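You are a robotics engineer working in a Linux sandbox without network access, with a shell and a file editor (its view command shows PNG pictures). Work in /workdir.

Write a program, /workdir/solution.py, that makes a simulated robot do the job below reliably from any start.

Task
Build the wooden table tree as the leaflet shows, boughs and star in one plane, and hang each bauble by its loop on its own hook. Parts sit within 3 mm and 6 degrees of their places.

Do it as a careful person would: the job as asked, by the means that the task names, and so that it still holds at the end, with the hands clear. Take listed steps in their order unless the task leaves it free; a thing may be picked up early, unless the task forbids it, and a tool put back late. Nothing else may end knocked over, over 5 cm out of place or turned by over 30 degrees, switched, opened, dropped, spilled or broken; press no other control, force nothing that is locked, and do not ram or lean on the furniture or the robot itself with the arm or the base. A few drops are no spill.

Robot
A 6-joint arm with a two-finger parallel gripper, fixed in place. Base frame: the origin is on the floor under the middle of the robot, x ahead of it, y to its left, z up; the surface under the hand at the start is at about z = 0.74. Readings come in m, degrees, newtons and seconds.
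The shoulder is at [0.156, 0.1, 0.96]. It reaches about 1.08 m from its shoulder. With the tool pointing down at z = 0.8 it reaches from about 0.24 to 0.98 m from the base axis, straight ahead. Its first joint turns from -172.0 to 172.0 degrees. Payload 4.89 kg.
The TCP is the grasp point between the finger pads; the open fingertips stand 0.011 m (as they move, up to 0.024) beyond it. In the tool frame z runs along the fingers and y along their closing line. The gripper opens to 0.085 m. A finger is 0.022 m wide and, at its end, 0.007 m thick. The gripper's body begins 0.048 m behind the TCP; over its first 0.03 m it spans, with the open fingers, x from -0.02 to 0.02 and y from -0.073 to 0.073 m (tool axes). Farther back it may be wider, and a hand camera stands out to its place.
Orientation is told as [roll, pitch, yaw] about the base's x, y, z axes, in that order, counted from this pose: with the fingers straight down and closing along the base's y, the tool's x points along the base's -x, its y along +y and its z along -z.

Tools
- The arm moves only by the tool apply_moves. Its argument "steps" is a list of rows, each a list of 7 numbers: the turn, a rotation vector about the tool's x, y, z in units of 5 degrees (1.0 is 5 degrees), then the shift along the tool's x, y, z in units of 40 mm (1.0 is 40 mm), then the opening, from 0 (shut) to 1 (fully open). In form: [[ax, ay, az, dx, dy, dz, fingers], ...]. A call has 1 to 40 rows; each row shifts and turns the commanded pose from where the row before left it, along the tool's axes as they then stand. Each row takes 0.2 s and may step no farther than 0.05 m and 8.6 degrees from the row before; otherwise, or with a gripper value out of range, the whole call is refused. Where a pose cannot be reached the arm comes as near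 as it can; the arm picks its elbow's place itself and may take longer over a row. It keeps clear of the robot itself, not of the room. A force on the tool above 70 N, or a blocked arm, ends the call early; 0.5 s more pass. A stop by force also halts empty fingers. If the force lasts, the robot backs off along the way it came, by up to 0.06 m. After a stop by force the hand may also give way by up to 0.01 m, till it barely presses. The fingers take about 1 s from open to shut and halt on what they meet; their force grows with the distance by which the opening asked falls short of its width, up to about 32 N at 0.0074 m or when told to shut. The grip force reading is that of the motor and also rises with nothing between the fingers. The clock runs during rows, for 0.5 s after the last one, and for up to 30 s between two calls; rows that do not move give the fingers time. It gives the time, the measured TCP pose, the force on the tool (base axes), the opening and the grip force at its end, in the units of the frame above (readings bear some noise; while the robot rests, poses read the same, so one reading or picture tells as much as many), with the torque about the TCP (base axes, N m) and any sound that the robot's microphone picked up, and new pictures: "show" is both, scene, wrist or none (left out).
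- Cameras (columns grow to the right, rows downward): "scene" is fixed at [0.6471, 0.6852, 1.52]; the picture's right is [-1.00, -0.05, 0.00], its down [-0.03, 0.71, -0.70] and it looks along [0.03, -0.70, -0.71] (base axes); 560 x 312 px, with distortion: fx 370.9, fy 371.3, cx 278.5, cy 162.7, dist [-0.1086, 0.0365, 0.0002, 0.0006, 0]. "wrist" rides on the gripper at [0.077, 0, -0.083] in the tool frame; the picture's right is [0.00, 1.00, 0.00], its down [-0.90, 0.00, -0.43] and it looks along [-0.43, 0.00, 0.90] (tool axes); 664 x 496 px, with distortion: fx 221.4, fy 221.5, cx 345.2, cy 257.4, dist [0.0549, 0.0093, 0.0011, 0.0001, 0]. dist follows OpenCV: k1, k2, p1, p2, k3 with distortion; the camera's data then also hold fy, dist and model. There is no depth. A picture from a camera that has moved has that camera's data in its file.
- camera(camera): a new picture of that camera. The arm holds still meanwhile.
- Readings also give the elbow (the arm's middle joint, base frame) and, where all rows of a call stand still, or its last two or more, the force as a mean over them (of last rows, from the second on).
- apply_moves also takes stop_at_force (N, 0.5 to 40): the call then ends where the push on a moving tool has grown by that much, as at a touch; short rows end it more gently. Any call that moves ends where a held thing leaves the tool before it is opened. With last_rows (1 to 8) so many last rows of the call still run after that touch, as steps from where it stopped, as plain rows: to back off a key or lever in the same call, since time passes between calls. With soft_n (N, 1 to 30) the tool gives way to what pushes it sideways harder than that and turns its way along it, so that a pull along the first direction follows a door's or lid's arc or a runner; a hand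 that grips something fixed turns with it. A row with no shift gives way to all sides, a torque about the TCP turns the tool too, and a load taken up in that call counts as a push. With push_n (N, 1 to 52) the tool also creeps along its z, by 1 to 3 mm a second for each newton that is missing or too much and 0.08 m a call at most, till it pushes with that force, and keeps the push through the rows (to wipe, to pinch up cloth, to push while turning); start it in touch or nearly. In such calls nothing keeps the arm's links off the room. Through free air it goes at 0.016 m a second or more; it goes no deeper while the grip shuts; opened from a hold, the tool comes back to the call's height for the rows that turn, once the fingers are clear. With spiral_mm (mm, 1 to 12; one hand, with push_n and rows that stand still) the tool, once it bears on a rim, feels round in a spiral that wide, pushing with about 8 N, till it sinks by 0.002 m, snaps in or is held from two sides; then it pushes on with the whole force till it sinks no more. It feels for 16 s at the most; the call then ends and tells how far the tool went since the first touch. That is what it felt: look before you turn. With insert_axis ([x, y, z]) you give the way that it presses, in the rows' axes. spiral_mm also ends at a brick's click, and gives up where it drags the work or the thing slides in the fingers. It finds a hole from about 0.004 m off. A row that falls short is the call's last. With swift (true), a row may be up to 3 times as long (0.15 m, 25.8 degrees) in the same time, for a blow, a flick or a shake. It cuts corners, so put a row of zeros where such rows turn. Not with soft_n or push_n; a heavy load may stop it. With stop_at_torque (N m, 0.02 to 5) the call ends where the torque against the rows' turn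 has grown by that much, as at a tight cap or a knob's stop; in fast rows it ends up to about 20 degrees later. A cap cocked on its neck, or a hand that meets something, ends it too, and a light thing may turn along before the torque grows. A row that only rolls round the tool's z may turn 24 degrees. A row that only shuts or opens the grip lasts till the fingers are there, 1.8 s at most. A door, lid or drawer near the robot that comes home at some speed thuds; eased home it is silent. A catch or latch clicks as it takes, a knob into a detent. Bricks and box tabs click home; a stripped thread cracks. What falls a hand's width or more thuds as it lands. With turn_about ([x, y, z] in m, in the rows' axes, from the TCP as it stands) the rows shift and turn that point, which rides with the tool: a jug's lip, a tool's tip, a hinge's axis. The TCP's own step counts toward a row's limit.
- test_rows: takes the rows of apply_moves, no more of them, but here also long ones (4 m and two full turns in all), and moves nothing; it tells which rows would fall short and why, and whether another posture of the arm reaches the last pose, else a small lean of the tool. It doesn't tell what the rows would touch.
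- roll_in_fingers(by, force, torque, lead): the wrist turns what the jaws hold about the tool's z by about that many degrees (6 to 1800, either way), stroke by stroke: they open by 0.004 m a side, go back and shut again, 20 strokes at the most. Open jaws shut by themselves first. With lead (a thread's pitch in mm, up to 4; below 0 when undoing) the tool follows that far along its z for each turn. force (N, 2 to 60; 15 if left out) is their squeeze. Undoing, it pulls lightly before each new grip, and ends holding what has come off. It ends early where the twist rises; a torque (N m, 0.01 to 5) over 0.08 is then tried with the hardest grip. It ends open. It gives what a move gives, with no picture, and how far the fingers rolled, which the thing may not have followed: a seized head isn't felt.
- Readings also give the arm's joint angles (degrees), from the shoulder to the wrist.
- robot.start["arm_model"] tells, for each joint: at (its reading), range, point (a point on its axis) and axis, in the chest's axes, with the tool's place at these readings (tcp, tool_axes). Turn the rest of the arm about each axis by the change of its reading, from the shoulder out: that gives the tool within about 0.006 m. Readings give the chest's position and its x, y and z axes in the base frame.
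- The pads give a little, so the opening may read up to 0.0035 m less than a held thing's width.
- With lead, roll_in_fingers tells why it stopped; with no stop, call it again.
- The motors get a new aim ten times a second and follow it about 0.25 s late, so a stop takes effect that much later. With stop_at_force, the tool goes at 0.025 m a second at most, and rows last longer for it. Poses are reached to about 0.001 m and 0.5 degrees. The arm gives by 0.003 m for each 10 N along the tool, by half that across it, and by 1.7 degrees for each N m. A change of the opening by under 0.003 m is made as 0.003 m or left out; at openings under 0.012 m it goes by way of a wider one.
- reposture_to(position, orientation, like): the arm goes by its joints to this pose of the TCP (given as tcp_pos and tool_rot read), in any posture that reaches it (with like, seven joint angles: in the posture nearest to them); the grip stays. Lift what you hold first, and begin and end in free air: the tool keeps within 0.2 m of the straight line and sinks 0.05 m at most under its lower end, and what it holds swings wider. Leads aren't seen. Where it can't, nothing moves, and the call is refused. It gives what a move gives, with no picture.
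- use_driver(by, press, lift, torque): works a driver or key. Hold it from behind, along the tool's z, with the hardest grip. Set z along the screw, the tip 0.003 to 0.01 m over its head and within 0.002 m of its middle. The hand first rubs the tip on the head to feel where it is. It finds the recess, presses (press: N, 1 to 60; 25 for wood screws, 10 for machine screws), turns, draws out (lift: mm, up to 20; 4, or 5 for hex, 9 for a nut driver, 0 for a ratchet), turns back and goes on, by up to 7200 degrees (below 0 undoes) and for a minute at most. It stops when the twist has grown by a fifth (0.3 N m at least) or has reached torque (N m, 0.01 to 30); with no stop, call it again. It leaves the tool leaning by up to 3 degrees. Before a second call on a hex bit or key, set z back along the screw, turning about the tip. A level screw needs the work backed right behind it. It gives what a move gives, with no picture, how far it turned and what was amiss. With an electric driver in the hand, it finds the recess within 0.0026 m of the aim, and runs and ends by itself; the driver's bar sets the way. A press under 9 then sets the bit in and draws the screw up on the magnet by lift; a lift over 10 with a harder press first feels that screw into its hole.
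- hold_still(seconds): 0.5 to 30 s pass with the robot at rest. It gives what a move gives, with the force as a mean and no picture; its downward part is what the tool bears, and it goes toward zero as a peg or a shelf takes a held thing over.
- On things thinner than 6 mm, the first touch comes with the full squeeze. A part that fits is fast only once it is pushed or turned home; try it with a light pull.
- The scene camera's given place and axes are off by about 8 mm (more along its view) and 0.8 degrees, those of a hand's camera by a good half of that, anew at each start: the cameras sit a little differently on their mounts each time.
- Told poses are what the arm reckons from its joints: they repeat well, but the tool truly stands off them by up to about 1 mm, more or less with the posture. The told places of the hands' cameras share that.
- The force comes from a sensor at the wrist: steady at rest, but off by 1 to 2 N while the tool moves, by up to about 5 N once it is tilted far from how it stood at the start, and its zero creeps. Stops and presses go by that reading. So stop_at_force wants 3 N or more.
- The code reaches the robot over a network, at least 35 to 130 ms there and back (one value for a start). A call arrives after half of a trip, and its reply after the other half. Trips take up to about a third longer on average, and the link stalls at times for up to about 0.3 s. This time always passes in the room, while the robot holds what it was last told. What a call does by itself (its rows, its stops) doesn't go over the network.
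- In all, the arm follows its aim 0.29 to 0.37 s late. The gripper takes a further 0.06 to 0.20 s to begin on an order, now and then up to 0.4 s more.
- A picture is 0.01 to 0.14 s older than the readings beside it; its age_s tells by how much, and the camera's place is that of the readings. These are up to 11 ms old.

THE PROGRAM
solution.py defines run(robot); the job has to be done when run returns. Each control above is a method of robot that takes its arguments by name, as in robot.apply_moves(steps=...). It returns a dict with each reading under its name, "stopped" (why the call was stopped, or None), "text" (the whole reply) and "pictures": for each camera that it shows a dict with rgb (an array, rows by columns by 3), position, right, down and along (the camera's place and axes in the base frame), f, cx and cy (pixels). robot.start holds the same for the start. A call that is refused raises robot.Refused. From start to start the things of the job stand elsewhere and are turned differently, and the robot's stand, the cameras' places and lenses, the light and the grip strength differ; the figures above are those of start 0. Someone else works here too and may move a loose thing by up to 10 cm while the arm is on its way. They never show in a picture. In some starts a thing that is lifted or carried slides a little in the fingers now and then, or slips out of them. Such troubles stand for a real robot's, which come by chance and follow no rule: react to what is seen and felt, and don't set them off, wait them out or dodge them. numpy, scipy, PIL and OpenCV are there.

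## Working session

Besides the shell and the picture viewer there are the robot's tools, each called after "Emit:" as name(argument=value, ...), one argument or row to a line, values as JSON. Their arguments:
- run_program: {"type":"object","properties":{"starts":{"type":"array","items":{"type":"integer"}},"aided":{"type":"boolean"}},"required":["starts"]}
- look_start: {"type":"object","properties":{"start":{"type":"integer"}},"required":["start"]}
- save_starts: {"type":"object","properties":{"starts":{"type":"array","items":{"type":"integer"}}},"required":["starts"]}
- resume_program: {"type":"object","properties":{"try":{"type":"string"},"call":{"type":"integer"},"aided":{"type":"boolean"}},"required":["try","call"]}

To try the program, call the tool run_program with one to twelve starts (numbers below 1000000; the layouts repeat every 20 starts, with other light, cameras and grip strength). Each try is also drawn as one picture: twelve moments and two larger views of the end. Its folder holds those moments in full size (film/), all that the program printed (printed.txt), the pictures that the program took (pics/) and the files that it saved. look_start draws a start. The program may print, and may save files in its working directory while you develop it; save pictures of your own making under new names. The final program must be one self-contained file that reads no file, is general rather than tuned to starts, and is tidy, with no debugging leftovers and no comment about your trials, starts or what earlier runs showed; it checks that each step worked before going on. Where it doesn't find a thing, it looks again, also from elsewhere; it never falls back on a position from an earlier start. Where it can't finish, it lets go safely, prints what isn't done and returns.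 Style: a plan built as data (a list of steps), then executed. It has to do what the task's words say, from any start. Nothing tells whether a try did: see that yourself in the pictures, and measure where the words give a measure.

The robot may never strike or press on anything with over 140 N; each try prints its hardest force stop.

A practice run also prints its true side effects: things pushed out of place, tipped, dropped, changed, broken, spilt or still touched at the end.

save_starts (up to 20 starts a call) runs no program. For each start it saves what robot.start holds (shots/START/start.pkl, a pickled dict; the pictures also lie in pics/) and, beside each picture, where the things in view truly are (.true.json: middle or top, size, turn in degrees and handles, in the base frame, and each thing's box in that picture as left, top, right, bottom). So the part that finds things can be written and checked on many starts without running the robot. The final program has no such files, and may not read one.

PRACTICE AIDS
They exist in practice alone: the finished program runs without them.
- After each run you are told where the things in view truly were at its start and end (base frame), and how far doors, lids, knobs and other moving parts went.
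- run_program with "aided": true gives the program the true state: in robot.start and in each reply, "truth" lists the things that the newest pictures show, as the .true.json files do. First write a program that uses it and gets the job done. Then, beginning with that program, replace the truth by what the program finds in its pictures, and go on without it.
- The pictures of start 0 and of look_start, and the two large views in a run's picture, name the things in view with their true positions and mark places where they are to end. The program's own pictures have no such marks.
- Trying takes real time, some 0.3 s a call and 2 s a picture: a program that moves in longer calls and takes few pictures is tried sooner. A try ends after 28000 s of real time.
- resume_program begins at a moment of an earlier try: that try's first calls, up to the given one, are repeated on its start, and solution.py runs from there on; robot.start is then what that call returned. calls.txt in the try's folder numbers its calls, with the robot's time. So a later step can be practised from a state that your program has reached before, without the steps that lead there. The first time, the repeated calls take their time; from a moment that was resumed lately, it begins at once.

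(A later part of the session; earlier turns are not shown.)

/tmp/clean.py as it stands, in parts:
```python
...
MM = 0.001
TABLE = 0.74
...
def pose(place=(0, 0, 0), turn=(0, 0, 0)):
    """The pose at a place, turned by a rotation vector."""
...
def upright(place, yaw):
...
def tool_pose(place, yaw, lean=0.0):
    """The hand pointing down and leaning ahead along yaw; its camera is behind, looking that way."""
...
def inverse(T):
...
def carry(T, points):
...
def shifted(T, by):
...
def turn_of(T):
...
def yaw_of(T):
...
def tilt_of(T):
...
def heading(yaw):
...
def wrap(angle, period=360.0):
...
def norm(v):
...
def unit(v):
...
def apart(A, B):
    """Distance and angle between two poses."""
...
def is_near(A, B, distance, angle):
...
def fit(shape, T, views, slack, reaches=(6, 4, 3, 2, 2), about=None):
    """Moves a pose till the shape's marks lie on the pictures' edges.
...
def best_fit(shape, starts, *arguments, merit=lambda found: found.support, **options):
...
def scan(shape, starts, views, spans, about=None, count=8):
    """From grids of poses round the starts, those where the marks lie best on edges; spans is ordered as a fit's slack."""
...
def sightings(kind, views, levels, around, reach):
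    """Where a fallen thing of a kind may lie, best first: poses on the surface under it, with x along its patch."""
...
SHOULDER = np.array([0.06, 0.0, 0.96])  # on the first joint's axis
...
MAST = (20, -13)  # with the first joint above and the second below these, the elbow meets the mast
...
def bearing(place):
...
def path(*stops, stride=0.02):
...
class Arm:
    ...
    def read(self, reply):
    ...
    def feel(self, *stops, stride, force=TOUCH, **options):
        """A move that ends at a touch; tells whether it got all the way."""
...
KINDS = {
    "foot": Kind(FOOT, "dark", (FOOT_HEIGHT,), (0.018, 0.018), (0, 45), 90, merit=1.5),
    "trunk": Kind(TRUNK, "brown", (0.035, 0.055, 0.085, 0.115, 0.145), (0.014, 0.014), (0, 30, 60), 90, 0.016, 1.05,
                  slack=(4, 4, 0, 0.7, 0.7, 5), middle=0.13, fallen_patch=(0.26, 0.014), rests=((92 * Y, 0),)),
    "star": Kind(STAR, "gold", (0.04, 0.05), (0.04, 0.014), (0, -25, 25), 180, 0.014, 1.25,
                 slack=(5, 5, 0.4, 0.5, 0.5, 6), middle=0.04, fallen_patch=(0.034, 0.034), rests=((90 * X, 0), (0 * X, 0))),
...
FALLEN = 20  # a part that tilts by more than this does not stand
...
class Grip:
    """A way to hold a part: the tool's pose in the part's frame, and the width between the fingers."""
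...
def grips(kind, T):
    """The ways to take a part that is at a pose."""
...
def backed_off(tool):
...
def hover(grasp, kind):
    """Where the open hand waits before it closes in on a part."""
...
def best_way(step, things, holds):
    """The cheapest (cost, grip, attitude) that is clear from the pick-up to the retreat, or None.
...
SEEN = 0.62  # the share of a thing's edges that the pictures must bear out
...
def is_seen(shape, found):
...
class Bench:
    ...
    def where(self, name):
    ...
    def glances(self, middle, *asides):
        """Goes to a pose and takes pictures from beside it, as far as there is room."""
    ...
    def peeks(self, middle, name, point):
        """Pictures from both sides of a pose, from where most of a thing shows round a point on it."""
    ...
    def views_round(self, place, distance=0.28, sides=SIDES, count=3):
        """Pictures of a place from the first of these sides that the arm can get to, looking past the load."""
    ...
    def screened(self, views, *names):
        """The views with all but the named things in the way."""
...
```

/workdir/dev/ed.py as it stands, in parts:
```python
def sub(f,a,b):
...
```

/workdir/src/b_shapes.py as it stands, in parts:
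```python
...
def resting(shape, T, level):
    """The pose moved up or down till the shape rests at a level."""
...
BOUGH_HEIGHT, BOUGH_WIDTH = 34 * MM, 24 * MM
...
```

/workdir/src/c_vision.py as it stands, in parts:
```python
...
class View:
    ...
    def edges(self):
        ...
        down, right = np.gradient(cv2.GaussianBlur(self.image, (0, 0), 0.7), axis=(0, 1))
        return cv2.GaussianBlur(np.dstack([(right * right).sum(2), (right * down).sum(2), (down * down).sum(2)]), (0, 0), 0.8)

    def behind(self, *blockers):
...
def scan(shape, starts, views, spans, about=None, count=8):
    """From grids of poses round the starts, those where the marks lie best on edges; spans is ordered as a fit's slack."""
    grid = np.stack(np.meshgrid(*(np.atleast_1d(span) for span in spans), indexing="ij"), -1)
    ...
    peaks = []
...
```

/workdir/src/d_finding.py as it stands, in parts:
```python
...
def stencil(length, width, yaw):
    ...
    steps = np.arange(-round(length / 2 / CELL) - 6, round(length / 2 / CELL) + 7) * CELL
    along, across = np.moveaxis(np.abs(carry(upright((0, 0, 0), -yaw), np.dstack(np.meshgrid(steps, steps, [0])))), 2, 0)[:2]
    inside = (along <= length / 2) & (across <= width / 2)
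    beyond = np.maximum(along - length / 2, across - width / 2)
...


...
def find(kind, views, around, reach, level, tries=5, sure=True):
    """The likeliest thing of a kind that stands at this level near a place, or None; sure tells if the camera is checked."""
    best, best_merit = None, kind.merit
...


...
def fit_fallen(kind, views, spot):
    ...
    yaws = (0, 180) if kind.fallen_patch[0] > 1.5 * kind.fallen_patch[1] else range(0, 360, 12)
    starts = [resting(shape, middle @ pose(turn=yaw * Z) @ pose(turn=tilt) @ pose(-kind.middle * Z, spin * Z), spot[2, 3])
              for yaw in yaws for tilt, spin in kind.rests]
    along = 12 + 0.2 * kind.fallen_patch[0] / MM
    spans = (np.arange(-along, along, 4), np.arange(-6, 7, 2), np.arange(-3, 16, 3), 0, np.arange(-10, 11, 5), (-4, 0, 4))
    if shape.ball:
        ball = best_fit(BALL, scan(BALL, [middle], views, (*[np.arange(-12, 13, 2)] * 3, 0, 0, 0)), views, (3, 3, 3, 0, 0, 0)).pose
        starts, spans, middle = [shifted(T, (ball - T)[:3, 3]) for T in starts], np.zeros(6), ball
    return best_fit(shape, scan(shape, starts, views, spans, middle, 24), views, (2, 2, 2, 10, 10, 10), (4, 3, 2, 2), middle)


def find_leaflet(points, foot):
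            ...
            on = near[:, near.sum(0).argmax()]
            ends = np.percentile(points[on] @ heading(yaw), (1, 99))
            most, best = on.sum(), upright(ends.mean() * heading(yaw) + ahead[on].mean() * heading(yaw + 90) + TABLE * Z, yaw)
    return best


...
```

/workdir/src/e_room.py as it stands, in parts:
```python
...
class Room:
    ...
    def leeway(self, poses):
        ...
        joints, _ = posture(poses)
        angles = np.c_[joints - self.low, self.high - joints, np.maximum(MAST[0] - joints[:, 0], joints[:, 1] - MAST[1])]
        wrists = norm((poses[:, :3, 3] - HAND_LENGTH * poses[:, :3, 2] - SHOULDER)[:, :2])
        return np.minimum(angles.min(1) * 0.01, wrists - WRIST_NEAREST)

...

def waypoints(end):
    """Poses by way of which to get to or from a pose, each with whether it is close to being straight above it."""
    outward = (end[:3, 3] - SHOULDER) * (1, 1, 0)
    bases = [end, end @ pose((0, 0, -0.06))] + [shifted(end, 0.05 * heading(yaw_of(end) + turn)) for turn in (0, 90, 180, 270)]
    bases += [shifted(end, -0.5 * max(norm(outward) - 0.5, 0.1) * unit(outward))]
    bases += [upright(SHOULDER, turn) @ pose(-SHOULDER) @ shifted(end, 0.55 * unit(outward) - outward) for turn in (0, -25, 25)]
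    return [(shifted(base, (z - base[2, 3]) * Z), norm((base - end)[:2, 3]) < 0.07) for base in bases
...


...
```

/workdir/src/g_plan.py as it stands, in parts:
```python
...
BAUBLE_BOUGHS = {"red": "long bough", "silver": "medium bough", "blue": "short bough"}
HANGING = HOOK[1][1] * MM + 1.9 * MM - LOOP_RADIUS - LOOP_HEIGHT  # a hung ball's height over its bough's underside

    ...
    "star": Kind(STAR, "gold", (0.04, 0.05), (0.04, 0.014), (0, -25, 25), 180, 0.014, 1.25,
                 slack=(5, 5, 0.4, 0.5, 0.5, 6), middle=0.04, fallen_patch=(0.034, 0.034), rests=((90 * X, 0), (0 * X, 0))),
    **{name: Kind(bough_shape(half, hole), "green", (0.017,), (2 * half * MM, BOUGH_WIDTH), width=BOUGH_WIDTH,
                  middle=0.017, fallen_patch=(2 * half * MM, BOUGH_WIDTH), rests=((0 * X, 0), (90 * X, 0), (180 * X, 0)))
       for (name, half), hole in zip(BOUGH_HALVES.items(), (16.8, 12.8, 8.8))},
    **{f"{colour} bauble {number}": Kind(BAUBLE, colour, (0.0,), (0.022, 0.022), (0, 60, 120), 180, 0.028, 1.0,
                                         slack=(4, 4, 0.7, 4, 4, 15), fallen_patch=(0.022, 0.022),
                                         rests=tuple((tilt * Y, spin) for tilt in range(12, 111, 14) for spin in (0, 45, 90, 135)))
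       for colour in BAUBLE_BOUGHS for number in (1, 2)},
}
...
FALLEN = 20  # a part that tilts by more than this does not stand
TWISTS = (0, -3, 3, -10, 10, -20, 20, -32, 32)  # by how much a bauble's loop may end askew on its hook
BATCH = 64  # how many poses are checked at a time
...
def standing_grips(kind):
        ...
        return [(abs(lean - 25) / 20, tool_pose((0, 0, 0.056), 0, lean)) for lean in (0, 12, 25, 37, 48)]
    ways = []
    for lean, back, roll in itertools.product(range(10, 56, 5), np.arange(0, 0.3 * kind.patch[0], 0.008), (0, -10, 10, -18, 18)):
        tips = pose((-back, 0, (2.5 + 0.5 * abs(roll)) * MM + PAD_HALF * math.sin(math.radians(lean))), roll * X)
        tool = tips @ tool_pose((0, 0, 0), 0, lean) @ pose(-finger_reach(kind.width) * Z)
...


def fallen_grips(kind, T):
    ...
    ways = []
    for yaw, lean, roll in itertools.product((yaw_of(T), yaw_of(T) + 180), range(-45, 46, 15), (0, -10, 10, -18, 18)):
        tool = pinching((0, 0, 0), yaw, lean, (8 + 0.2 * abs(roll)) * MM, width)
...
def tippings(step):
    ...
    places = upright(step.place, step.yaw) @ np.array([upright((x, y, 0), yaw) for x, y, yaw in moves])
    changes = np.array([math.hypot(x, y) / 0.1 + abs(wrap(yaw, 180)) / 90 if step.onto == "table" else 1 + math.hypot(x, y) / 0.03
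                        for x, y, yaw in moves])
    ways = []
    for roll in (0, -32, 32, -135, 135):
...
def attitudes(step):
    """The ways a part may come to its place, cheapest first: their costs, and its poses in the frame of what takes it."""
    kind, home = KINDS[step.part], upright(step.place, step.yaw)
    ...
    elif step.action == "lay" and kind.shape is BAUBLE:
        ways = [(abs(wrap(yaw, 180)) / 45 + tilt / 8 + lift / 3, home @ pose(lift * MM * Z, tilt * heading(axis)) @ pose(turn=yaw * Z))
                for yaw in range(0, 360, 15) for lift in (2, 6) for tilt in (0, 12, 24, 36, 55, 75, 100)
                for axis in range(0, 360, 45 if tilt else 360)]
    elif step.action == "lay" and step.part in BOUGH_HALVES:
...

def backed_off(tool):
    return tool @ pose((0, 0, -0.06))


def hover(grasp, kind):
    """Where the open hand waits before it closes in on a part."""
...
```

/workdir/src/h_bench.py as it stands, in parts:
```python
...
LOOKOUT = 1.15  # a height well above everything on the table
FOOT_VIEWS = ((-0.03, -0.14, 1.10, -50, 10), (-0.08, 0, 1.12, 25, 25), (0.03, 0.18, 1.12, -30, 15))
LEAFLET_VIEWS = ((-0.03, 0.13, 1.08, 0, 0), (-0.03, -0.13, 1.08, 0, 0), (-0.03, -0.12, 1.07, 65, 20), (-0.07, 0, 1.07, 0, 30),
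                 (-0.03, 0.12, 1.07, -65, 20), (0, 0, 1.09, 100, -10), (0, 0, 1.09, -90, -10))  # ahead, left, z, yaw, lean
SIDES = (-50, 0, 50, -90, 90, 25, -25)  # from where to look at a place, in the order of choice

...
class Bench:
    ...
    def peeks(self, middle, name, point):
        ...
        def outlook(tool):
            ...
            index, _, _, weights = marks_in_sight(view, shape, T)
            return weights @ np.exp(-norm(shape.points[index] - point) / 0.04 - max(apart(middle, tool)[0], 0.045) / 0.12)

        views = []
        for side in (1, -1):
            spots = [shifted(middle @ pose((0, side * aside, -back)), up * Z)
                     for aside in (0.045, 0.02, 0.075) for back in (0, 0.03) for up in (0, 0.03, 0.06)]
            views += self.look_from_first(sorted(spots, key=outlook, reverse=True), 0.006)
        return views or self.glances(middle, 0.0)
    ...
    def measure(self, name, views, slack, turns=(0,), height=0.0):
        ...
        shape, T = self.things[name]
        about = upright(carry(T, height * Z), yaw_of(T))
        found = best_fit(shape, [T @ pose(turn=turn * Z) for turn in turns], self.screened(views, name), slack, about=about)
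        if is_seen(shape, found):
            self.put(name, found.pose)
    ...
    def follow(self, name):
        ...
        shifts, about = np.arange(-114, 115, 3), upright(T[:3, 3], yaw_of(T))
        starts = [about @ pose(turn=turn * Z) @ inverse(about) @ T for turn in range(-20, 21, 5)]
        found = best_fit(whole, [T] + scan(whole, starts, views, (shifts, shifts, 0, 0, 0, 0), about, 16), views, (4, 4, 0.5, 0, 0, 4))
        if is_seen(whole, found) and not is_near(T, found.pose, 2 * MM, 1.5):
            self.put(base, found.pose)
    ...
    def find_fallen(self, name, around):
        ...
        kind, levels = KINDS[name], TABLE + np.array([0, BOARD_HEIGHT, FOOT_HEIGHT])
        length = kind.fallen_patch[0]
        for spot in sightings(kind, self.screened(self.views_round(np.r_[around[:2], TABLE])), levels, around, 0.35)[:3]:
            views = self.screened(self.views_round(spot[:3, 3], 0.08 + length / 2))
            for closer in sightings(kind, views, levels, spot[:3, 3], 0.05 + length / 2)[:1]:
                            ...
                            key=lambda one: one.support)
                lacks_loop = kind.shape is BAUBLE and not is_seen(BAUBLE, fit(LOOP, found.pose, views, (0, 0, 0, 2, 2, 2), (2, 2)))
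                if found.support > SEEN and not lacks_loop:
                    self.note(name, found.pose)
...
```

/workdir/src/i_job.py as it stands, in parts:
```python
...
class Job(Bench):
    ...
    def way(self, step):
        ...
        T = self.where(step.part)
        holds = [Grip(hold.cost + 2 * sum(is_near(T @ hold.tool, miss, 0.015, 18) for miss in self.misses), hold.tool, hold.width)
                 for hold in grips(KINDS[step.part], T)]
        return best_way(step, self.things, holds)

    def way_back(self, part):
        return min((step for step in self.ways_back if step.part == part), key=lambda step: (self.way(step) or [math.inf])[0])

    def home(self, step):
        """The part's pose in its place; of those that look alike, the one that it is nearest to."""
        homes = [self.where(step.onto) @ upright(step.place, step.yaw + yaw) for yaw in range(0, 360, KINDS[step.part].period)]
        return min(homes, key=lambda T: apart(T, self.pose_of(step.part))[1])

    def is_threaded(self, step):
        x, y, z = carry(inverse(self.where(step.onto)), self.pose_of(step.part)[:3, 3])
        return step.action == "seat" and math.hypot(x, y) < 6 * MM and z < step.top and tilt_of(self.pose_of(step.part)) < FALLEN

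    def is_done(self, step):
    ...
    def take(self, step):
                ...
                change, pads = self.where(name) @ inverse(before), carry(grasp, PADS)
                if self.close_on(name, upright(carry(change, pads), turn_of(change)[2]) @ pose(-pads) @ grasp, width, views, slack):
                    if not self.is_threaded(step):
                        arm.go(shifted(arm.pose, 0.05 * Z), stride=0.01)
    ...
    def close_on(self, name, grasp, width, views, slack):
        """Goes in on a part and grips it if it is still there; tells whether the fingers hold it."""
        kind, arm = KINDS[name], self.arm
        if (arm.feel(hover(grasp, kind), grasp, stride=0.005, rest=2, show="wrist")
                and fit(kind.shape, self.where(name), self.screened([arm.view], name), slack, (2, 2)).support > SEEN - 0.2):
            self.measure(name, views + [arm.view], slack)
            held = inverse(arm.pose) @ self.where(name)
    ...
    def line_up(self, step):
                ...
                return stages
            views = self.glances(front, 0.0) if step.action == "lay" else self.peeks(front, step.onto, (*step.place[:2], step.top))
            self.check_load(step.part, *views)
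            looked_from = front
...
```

```bash
cd /workdir && cp -r src /tmp/src_before && cat dev/ed.py && python3 - <<'E'
exec(open('dev/ed.py').read())
sub('c_', """        return cv2.GaussianBlur(np.dstack([(right * right).sum(2), (right * down).sum(2), (down * down).sum(2)]), (0, 0), 0.8)
""", """        squares = np.dstack([(right * right).sum(2), (right * down).sum(2), (down * down).sum(2)])
        return cv2.GaussianBlur(squares, (0, 0), 0.8)
""")
sub('c_', "From grids of poses round the starts, those where the marks lie best on edges; spans is ordered as a fit's slack.",
    "From grids of poses round the starts, those where the marks lie best on edges; spans is ordered like a slack.")
sub('d_finding', """    along, across = np.moveaxis(np.abs(carry(upright((0, 0, 0), -yaw), np.dstack(np.meshgrid(steps, steps, [0])))), 2, 0)[:2]
""", """    cells = carry(upright((0, 0, 0), -yaw), np.dstack(np.meshgrid(steps, steps, [0])))
    along, across, _ = np.moveaxis(np.abs(cells), 2, 0)
""")
sub('d_finding', "The likeliest thing of a kind that stands at this level near a place, or None; sure tells if the camera is checked.",
    "The likeliest thing of a kind standing at this level near a place, or None; sure: the camera is calibrated.")
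sub('d_finding', """    starts = [resting(shape, middle @ pose(turn=yaw * Z) @ pose(turn=tilt) @ pose(-kind.middle * Z, spin * Z), spot[2, 3])
              for yaw in yaws for tilt, spin in kind.rests]
    along = 12 + 0.2 * kind.fallen_patch[0] / MM
    spans = (np.arange(-along, along, 4), np.arange(-6, 7, 2), np.arange(-3, 16, 3), 0, np.arange(-10, 11, 5), (-4, 0, 4))
    if shape.ball:
        ball = best_fit(BALL, scan(BALL, [middle], views, (*[np.arange(-12, 13, 2)] * 3, 0, 0, 0)), views, (3, 3, 3, 0, 0, 0)).pose
        starts, spans, middle = [shifted(T, (ball - T)[:3, 3]) for T in starts], np.zeros(6), ball
    return best_fit(shape, scan(shape, starts, views, spans, middle, 24), views, (2, 2, 2, 10, 10, 10), (4, 3, 2, 2), middle)
""", """    lies = [pose(turn=tilt) @ pose(-kind.middle * Z, spin * Z) for tilt, spin in kind.rests]
    starts = [resting(shape, middle @ pose(turn=yaw * Z) @ lie, spot[2, 3]) for yaw in yaws for lie in lies]
    along = 12 + 0.2 * kind.fallen_patch[0] / MM
    spans = (np.arange(-along, along, 4), np.arange(-6, 7, 2), np.arange(-3, 16, 3),
             0, np.arange(-10, 11, 5), (-4, 0, 4))
    if shape.ball:
        balls = scan(BALL, [middle], views, (*[np.arange(-12, 13, 2)] * 3, 0, 0, 0))
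        middle = best_fit(BALL, balls, views, (3, 3, 3, 0, 0, 0)).pose
        starts, spans = [shifted(T, (middle - T)[:3, 3]) for T in starts], np.zeros(6)
    starts = scan(shape, starts, views, spans, middle, 24)
    return best_fit(shape, starts, views, (2, 2, 2, 10, 10, 10), (4, 3, 2, 2), middle)
""")
sub('d_finding', """            ends = np.percentile(points[on] @ heading(yaw), (1, 99))
            most, best = on.sum(), upright(ends.mean() * heading(yaw) + ahead[on].mean() * heading(yaw + 90) + TABLE * Z, yaw)
""", """            along = np.percentile(points[on] @ heading(yaw), (1, 99)).mean()
            most, best = on.sum(), upright(TABLE * Z, yaw) @ pose((along, ahead[on].mean(), 0))
""")
sub('e_', """        angles = np.c_[joints - self.low, self.high - joints, np.maximum(MAST[0] - joints[:, 0], joints[:, 1] - MAST[1])]
""", """        off_mast = np.maximum(MAST[0] - joints[:, 0], joints[:, 1] - MAST[1])
        angles = np.c_[joints - self.low, self.high - joints, off_mast]
""")
sub('e_', """    bases = [end, end @ pose((0, 0, -0.06))] + [shifted(end, 0.05 * heading(yaw_of(end) + turn)) for turn in (0, 90, 180, 270)]
""", """    halfway_out = shifted(end, 0.55 * unit(outward) - outward)
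    bases = [end, backed_off(end)] + [shifted(end, 0.05 * heading(yaw_of(end) + turn)) for turn in (0, 90, 180, 270)]
""")
sub('e_', """@ pose(-SHOULDER) @ shifted(end, 0.55 * unit(outward) - outward) for turn""", """@ pose(-SHOULDER) @ halfway_out for turn""")
sub('g_', '''def backed_off(tool):
    return tool @ pose((0, 0, -0.06))


''', '')
sub('e_', '''def waypoints(end):''', '''def backed_off(tool):
    return tool @ pose((0, 0, -0.06))


def waypoints(end):''')
sub('g_', """                 slack=(5, 5, 0.4, 0.5, 0.5, 6), middle=0.04, fallen_patch=(0.034, 0.034), rests=((90 * X, 0), (0 * X, 0))),
""", """                 slack=(5, 5, 0.4, 0.5, 0.5, 6), middle=0.04, fallen_patch=(0.034, 0.034),
                 rests=((90 * X, 0), (0 * X, 0))),
""")
sub('g_', """                  middle=0.017, fallen_patch=(2 * half * MM, BOUGH_WIDTH), rests=((0 * X, 0), (90 * X, 0), (180 * X, 0)))
""", """                  middle=0.017, fallen_patch=(2 * half * MM, BOUGH_WIDTH),
                  rests=((0 * X, 0), (90 * X, 0), (180 * X, 0)))
""")
sub('g_', """                                         slack=(4, 4, 0.7, 4, 4, 15), fallen_patch=(0.022, 0.022),
                                         rests=tuple((tilt * Y, spin) for tilt in range(12, 111, 14) for spin in (0, 45, 90, 135)))
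""", """                                         slack=(4, 4, 0.7, 4, 4, 15), fallen_patch=(0.022, 0.022), rests=BAUBLE_RESTS)
""")
sub('g_', """HANGING = HOOK""", """BAUBLE_RESTS = tuple((tilt * Y, spin) for tilt in range(12, 111, 14) for spin in (0, 45, 90, 135))
HANGING = HOOK""")
sub('g_', """    ways = []
    for lean, back, roll in itertools.product(range(10, 56, 5), np.arange(0, 0.3 * kind.patch[0], 0.008), (0, -10, 10, -18, 18)):
""", """    ways = []
    for lean, back, roll in itertools.product(range(10, 56, 5), np.arange(0, 0.3 * kind.patch[0], 0.008), ROLLS):
""")
sub('g_', "range(-45, 46, 15), (0, -10, 10, -18, 18)):", "range(-45, 46, 15), ROLLS):")
sub('g_', "TWISTS = (0,", "ROLLS = (0, -10, 10, -18, 18)  # by how much the hand may lean across a bough that it takes\nTWISTS = (0,")
sub('g_', """    changes = np.array([math.hypot(x, y) / 0.1 + abs(wrap(yaw, 180)) / 90 if step.onto == "table" else 1 + math.hypot(x, y) / 0.03
                        for x, y, yaw in moves])
""", """    shifts, turns = norm(np.array(moves)[:, :2]), np.abs(wrap(np.array(moves)[:, 2], 180))
    changes = shifts / 0.1 + turns / 90 if step.onto == "table" else 1 + shifts / 0.03
""")
sub('g_', "The ways a part may come to its place, cheapest first: their costs, and its poses in the frame of what takes it.",
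    "The ways a part may come to its place, cheapest first: costs, and poses in the frame of what takes it.")
sub('g_', """        ways = [(abs(wrap(yaw, 180)) / 45 + tilt / 8 + lift / 3, home @ pose(lift * MM * Z, tilt * heading(axis)) @ pose(turn=yaw * Z))
""", """        ways = [(abs(wrap(yaw, 180)) / 45 + tilt / 8 + lift / 3,
                 home @ pose(lift * MM * Z, tilt * heading(axis)) @ pose(turn=yaw * Z))
""")
sub('h_', """FOOT_VIEWS = ((-0.03, -0.14, 1.10, -50, 10), (-0.08, 0, 1.12, 25, 25), (0.03, 0.18, 1.12, -30, 15))
LEAFLET_VIEWS = ((-0.03, 0.13, 1.08, 0, 0), (-0.03, -0.13, 1.08, 0, 0), (-0.03, -0.12, 1.07, 65, 20), (-0.07, 0, 1.07, 0, 30),
                 (-0.03, 0.12, 1.07, -65, 20), (0, 0, 1.09, 100, -10), (0, 0, 1.09, -90, -10))  # ahead, left, z, yaw, lean
""", """# hand poses for pictures, told from the foot and from the leaflet: ahead, left, z, yaw, lean
FOOT_VIEWS = ((-0.03, -0.14, 1.10, -50, 10), (-0.08, 0, 1.12, 25, 25), (0.03, 0.18, 1.12, -30, 15))
LEAFLET_VIEWS = ((-0.03, 0.13, 1.08, 0, 0), (-0.03, -0.13, 1.08, 0, 0), (-0.03, -0.12, 1.07, 65, 20),
                 (-0.07, 0, 1.07, 0, 30), (-0.03, 0.12, 1.07, -65, 20), (0, 0, 1.09, 100, -10), (0, 0, 1.09, -90, -10))
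""")
sub('h_', """            return weights @ np.exp(-norm(shape.points[index] - point) / 0.04 - max(apart(middle, tool)[0], 0.045) / 0.12)
""", """            detour = max(apart(middle, tool)[0], 0.045)
            return weights @ np.exp(-norm(shape.points[index] - point) / 0.04 - detour / 0.12)
""")
sub('h_', """        views = []
        for side in sides:
            goals = (tool_pose(place, bearing(place) + side, lean) @ pose((-0.05, aside, -distance - extra))
                     for extra in (0, 0.06, 0.12) for lean in (25, 10, 40) for aside in ((0.12, -0.12) if self.load else (0,)))
""", """        views, asides = [], (0.12, -0.12) if self.load else (0,)
        for side in sides:
            goals = (tool_pose(place, bearing(place) + side, lean) @ pose((-0.05, aside, -distance - extra))
                     for extra in (0, 0.06, 0.12) for lean in (25, 10, 40) for aside in asides)
""")
sub('h_', """        about = upright(carry(T, height * Z), yaw_of(T))
        found = best_fit(shape, [T @ pose(turn=turn * Z) for turn in turns], self.screened(views, name), slack, about=about)
""", """        starts, about = [T @ pose(turn=turn * Z) for turn in turns], upright(carry(T, height * Z), yaw_of(T))
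        found = best_fit(shape, starts, self.screened(views, name), slack, about=about)
""")
sub('h_', """        starts = [about @ pose(turn=turn * Z) @ inverse(about) @ T for turn in range(-20, 21, 5)]
        found = best_fit(whole, [T] + scan(whole, starts, views, (shifts, shifts, 0, 0, 0, 0), about, 16), views, (4, 4, 0.5, 0, 0, 4))
""", """        turned = [about @ pose(turn=turn * Z) @ inverse(about) @ T for turn in range(-20, 21, 5)]
        starts = [T] + scan(whole, turned, views, (shifts, shifts, 0, 0, 0, 0), about, 16)
        found = best_fit(whole, starts, views, (4, 4, 0.5, 0, 0, 4))
""")
sub('h_', """        length = kind.fallen_patch[0]
        for spot in sightings(kind, self.screened(self.views_round(np.r_[around[:2], TABLE])), levels, around, 0.35)[:3]:
""", """        length, overview = kind.fallen_patch[0], self.screened(self.views_round(np.r_[around[:2], TABLE]))
        for spot in sightings(kind, overview, levels, around, 0.35)[:3]:
""")
sub('h_', """                lacks_loop = kind.shape is BAUBLE and not is_seen(BAUBLE, fit(LOOP, found.pose, views, (0, 0, 0, 2, 2, 2), (2, 2)))
""", """                lacks_loop = (kind.shape is BAUBLE
                              and not is_seen(BAUBLE, fit(LOOP, found.pose, views, (0, 0, 0, 2, 2, 2), (2, 2))))
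""")
sub('i_', """        holds = [Grip(hold.cost + 2 * sum(is_near(T @ hold.tool, miss, 0.015, 18) for miss in self.misses), hold.tool, hold.width)
                 for hold in grips(KINDS[step.part], T)]
        return best_way(step, self.things, holds)
""", """
        def weighed(hold):
            failures = sum(is_near(T @ hold.tool, miss, 0.015, 18) for miss in self.misses)
            return Grip(hold.cost + 2 * failures, hold.tool, hold.width)
        return best_way(step, self.things, [weighed(hold) for hold in grips(KINDS[step.part], T)])
""")
sub('i_', """        return min((step for step in self.ways_back if step.part == part), key=lambda step: (self.way(step) or [math.inf])[0])
""", """        steps = [step for step in self.ways_back if step.part == part]
        return min(steps, key=lambda step: (self.way(step) or [math.inf])[0])
""")
sub('i_', """        homes = [self.where(step.onto) @ upright(step.place, step.yaw + yaw) for yaw in range(0, 360, KINDS[step.part].period)]
""", """        homes = [self.where(step.onto) @ upright(step.place, step.yaw + yaw)
                 for yaw in range(0, 360, KINDS[step.part].period)]
""")
sub('i_', """        x, y, z = carry(inverse(self.where(step.onto)), self.pose_of(step.part)[:3, 3])
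        return step.action == "seat" and math.hypot(x, y) < 6 * MM and z < step.top and tilt_of(self.pose_of(step.part)) < FALLEN
""", """        T = self.pose_of(step.part)
        x, y, z = carry(inverse(self.where(step.onto)), T[:3, 3])
        return step.action == "seat" and math.hypot(x, y) < 6 * MM and z < step.top and tilt_of(T) < FALLEN
""")
sub('i_', """                if self.close_on(name, upright(carry(change, pads), turn_of(change)[2]) @ pose(-pads) @ grasp, width, views, slack):
""", """                grasp = upright(carry(change, pads), turn_of(change)[2]) @ pose(-pads) @ grasp
                if self.close_on(name, grasp, width, views, slack):
""")
sub('i_', """        kind, arm = KINDS[name], self.arm
        if (arm.feel(hover(grasp, kind), grasp, stride=0.005, rest=2, show="wrist")
                and fit(kind.shape, self.where(name), self.screened([arm.view], name), slack, (2, 2)).support > SEEN - 0.2):
""", """        kind, arm, T = KINDS[name], self.arm, self.where(name)
        if (arm.feel(hover(grasp, kind), grasp, stride=0.005, rest=2, show="wrist")
                and fit(kind.shape, T, self.screened([arm.view], name), slack, (2, 2)).support > SEEN - 0.2):
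""")
sub('i_', """            views = self.glances(front, 0.0) if step.action == "lay" else self.peeks(front, step.onto, (*step.place[:2], step.top))
""", """            way_in = (*step.place[:2], step.top)
            views = self.glances(front, 0.0) if step.action == "lay" else self.peeks(front, step.onto, way_in)
""")
E
awk 'length>120 {print FILENAME":"FNR": "length": "$0}' src/*.py; cat src/*.py > /tmp/s.py; python3 -c "import sys; sys.path.insert(0,'/tmp'); import s"; python3 -m pyflakes /tmp/s.py 2>&1 | head
```

```text
def sub(f,a,b):
    f='/workdir/src/'+[x for x in sorted(__import__('os').listdir('/workdir/src')) if x.startswith(f)][0]
    s=open(f).read(); assert s.count(a)==1,(f,a,s.count(a)); open(f,'w').write(s.replace(a,b))
python3.13: No module named pyflakes
```

```bash
cd /workdir && cat dev/replay.py; cat dev/harness.py | head -80; ls runs | tail -3; df -h /workdir | tail -1
```

```text
import sys,pickle,os,types
# replays a logged run through its own solution.py and saves every route() question
def load(run):
    src=open(f'/workdir/runs/{run}/solution.py').read().split('\nimport pickle as _pickle')[0]
    m=types.ModuleType('sol'); sys.modules['sol']=m; exec(compile(src,'sol','exec'),m.__dict__); return m
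class Done(Exception): pass
class Fake:
    class Refused(Exception): pass
    def __init__(s,run): s.L=pickle.load(open(f'/workdir/runs/{run}/log.pkl','rb')); s.start=s.L[0]; s.n=0
    def __getattr__(s,name):
        def call(**kw):
            s.n+=1
            if s.n>=len(s.L): raise Done
            return s.L[s.n]
        return call
if __name__=='__main__':
  for run in sys.argv[1:]:
    m=load(run); R=Fake(run); Q=[]; r0=m.route
    names={id(v):k for k,v in m.__dict__.items() if isinstance(v,m.Shape)}; names.update({id(k.shape):n for n,k in m.KINDS.items() if 'bough' in n})
    def route(things,start,goal,gap,load):
        r=r0(things,start,goal,gap,load); Q.append(dict(n=R.n,things=[(names[id(s)],T) for s,T in things],start=start,goal=goal,gap=gap,load=load and (names[id(load[0])],load[1]),ok=r is not None)); return r
    m.route=route
    try: m.run(R)
    except Done: pass
    pickle.dump(Q,open(f'/workdir/runs/{run}/routes.pkl','wb'))

import pickle as _pickle, time as _time, traceback as _tb
np.set_printoptions(precision=2,suppress=True,linewidth=200)
_trace=open('trace.txt','w')
def _t(*a): print(*a,file=_trace,flush=True)
def _sp(T): return f"{np.round(T[:3,3]*1000,2)} yaw {yaw_of(T):.2f} up {np.round(np.degrees(T[:2,2]),2)}"
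class _Spy:
    def __init__(s,robot): s._r=robot; s.log=[dict(robot.start,call='start',n=0)]; s.start=robot.start; s.Refused=robot.Refused; s.n=0; s.seen={}; s.fits=[]
    def __getattr__(s,name):
        f=getattr(s._r,name)
        def call(**kw):
            r=f(**kw); s.n+=1
            s.log.append(dict(r,call=name,n=s.n,args={k:v for k,v in kw.items()}))
            opts={k:v for k,v in kw.items() if k!='steps'}
            if name=='apply_moves': _t(f"    #{s.n} t={r['time']} {len(kw['steps'])}r {opts or ''} {np.round(np.array(r['tcp_pos'])*1000,1)} F{r['contact_force']} gap {r['finger_gap']} {r['stopped'] or ''} {[v for k,v in r.items() if k.startswith('out of reach')] or ''} {r.get('sound') or ''}")
            return r
        return call
_names={id(v):k for k,v in globals().items() if isinstance(v,Shape)}; _names.update({id(k.shape):n for n,k in KINDS.items() if 'bough' in n})
_fit=fit; _depth=[0]
def fit(shape,T,views,slack,*a,**k):
    f=_fit(shape,T,views,slack,*a,**k)
    if not _depth[0]:
        D=inverse(T)@f.pose; _t(f"  fit{len(SPY.fits)} {_names.get(id(shape))} v{len(views)} sup {f.support:.2f} moved {D[:3,3]*1000} {turn_of(D)} -> {_sp(f.pose)}")
        SPY.fits.append(dict(shape=_names.get(id(shape)),T=T,slack=slack,a=a,k=k,pose=f.pose,support=f.support,views=[(v.n,v.camera,[(_names.get(id(s)),P) for s,P in v.blockers[1:]]) for v in views]))
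    return f
_bf=best_fit
def best_fit(shape,starts,views,slack,*a,merit=lambda f:f.support,**k):
    starts=list(starts); _depth[0]+=1
    try: fs=[fit(shape,T,views,slack,*a,**k) for T in starts]
    finally: _depth[0]-=1
    return fit(shape,starts[int(np.argmax([merit(f) for f in fs]))],views,slack,*a,**k)
_vi=View.__init__
def _vinit(self,*a,**k): _vi(self,*a,**k); self.n=SPY.n
View.__init__=_vinit
def _quiet(f):
    def g(*a,**k):
        _depth[0]+=1; t=_time.time()
        try: r=f(*a,**k)
        finally: _depth[0]-=1
        _t(f"  {f.__name__} {_names.get(id(getattr(a[0],'shape',None)),'')} {'None' if r is None else _sp(r) if isinstance(r,np.ndarray) else ''} {_time.time()-t:.1f}s"); return r
    return g
find,find_board,find_leaflet=_quiet(find),_quiet(find_board),_quiet(find_leaflet)
_bw=best_way
def best_way(step,things,holds):
    t=_time.time(); r=_bw(step,things,holds)
    if _depth[0]: return r
    _t(f"  way {step.action} {step.part} {'None' if r is None else f'cost {r[0]:.2f} lean {180-tilt_of(r[1].tool):.0f} grip {r[1].tool[:3,3]*1000} att {turn_of(r[2])}'} {_time.time()-t:.1f}s"); return r
def _traced(cls,name):
    f=getattr(cls,name)
    def g(self,*a,**k):
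        _t(f"== {name} {getattr(a[0],'part',a[0] if isinstance(a[0],str) else '') if a else ''} after #{SPY.n}")
        try: return f(self,*a,**k)
        except Trouble as e: _t(f"!! {name}: {e}"); raise
    setattr(cls,name,g)
for _n in ('survey','take','seat','hang','let_go','lay','seek','follow','find_fallen','fallen_since','set_down'):
    if hasattr(Job,_n): _traced(Job,_n)
_cp=Job.choose_plane
def _cpq(self):
    _depth[0]+=1
    try: _cp(self)
    finally: _depth[0]-=1
Job.choose_plane=_cpq
_cl=Job.check_load
def _clq(self,name,*views):
    h=self.load[1]; r=_cl(self,name,*views); D=inverse(h)@self.load[1]; _t(f"  load {'SLID' if abs(D[2,3])>.002 else ''} {D[:3,3]*1000} {turn_of(D)}"); return r
Job.check_load=_clq
_run=run
def run(robot):
    spy=_Spy(robot); globals()['SPY']=spy; t=_time.time()
    try: _run(spy)
    except Exception: _t(_tb.format_exc()); raise
    finally:
        _pickle.dump(spy.log,open('log.pkl','wb')); _pickle.dump(spy.fits,open('fits.pkl','wb')); _t(f'real {_time.time()-t:.0f}s cpu {_time.process_time():.0f}s')
_sg=sightings
def sightings(*a,**k):
    t=_time.time(); r=_sg(*a,**k); _t('  sightings',[_sp(T) for T in r[:4]],f'{_time.time()-t:.1f}s'); return r
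_ji=Job.__init__
def _jinit(self,robot): _ji(self,robot); globals()['JOB']=self
Job.__init__=_jinit
_mv=Arm.move
036_start153
036_start154
036_start163
/dev/vda        252G   26G   56G  32% /
```

```bash
cd /workdir && cat > dev/eq.py <<'E'
import sys,pickle,types,numpy as np
def load():
    import glob
    m=types.ModuleType('sol'); sys.modules['sol']=m; exec(compile(''.join(open(f).read() for f in sorted(glob.glob('/workdir/src/*.py'))),'sol','exec'),m.__dict__); return m
class Done(Exception): pass
class Fake:
    class Refused(Exception): pass
    def __init__(s,run): s.L=pickle.load(open(f'/workdir/runs/{run}/log.pkl','rb')); s.start=s.L[0]; s.n=0
    def __getattr__(s,name):
        def call(**kw):
            s.n+=1
            if s.n>=len(s.L): raise Done
            a=np.array(kw['steps']); b=np.array(s.L[s.n]['args']['steps'])
            if a.shape!=b.shape or np.abs(a-b).max()>.05: print('differs at',s.n,'of',len(s.L),a.shape,b.shape); raise Done
            return s.L[s.n]
        return call
for run in sys.argv[1:]:
    R=Fake(run)
    try: load().run(R); print(run,'same',R.n)
    except Done: print(run,'ended',R.n)
E
(timeout 550 python3 dev/eq.py 036_start144 036_start146 > /tmp/eq0.txt 2>&1 &) ; timeout 550 python3 dev/eq.py 036_start163 036_start149; sleep 20; cat /tmp/eq0.txt
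```

```text
Setback: the red bauble 2 cannot be brought to its place.
Setback: the red bauble 2 cannot be brought to its place.
The tree is built and its baubles hang.
036_start163 same 228
differs at 107 of 195 (9, 7) (10, 7)
036_start149 ended 107
differs at 61 of 184 (2, 7) (2, 7)
036_start144 ended 61
differs at 59 of 191 (4, 7) (4, 7)
036_start146 ended 59
```

```bash
cd /workdir && cat src/*.py > solution.py && cp solution.py backup/v7.py && grep -nE "truth|pickle|open\(|trial|earlier" solution.py; wc -l solution.py
```

```text
1846 solution.py
```

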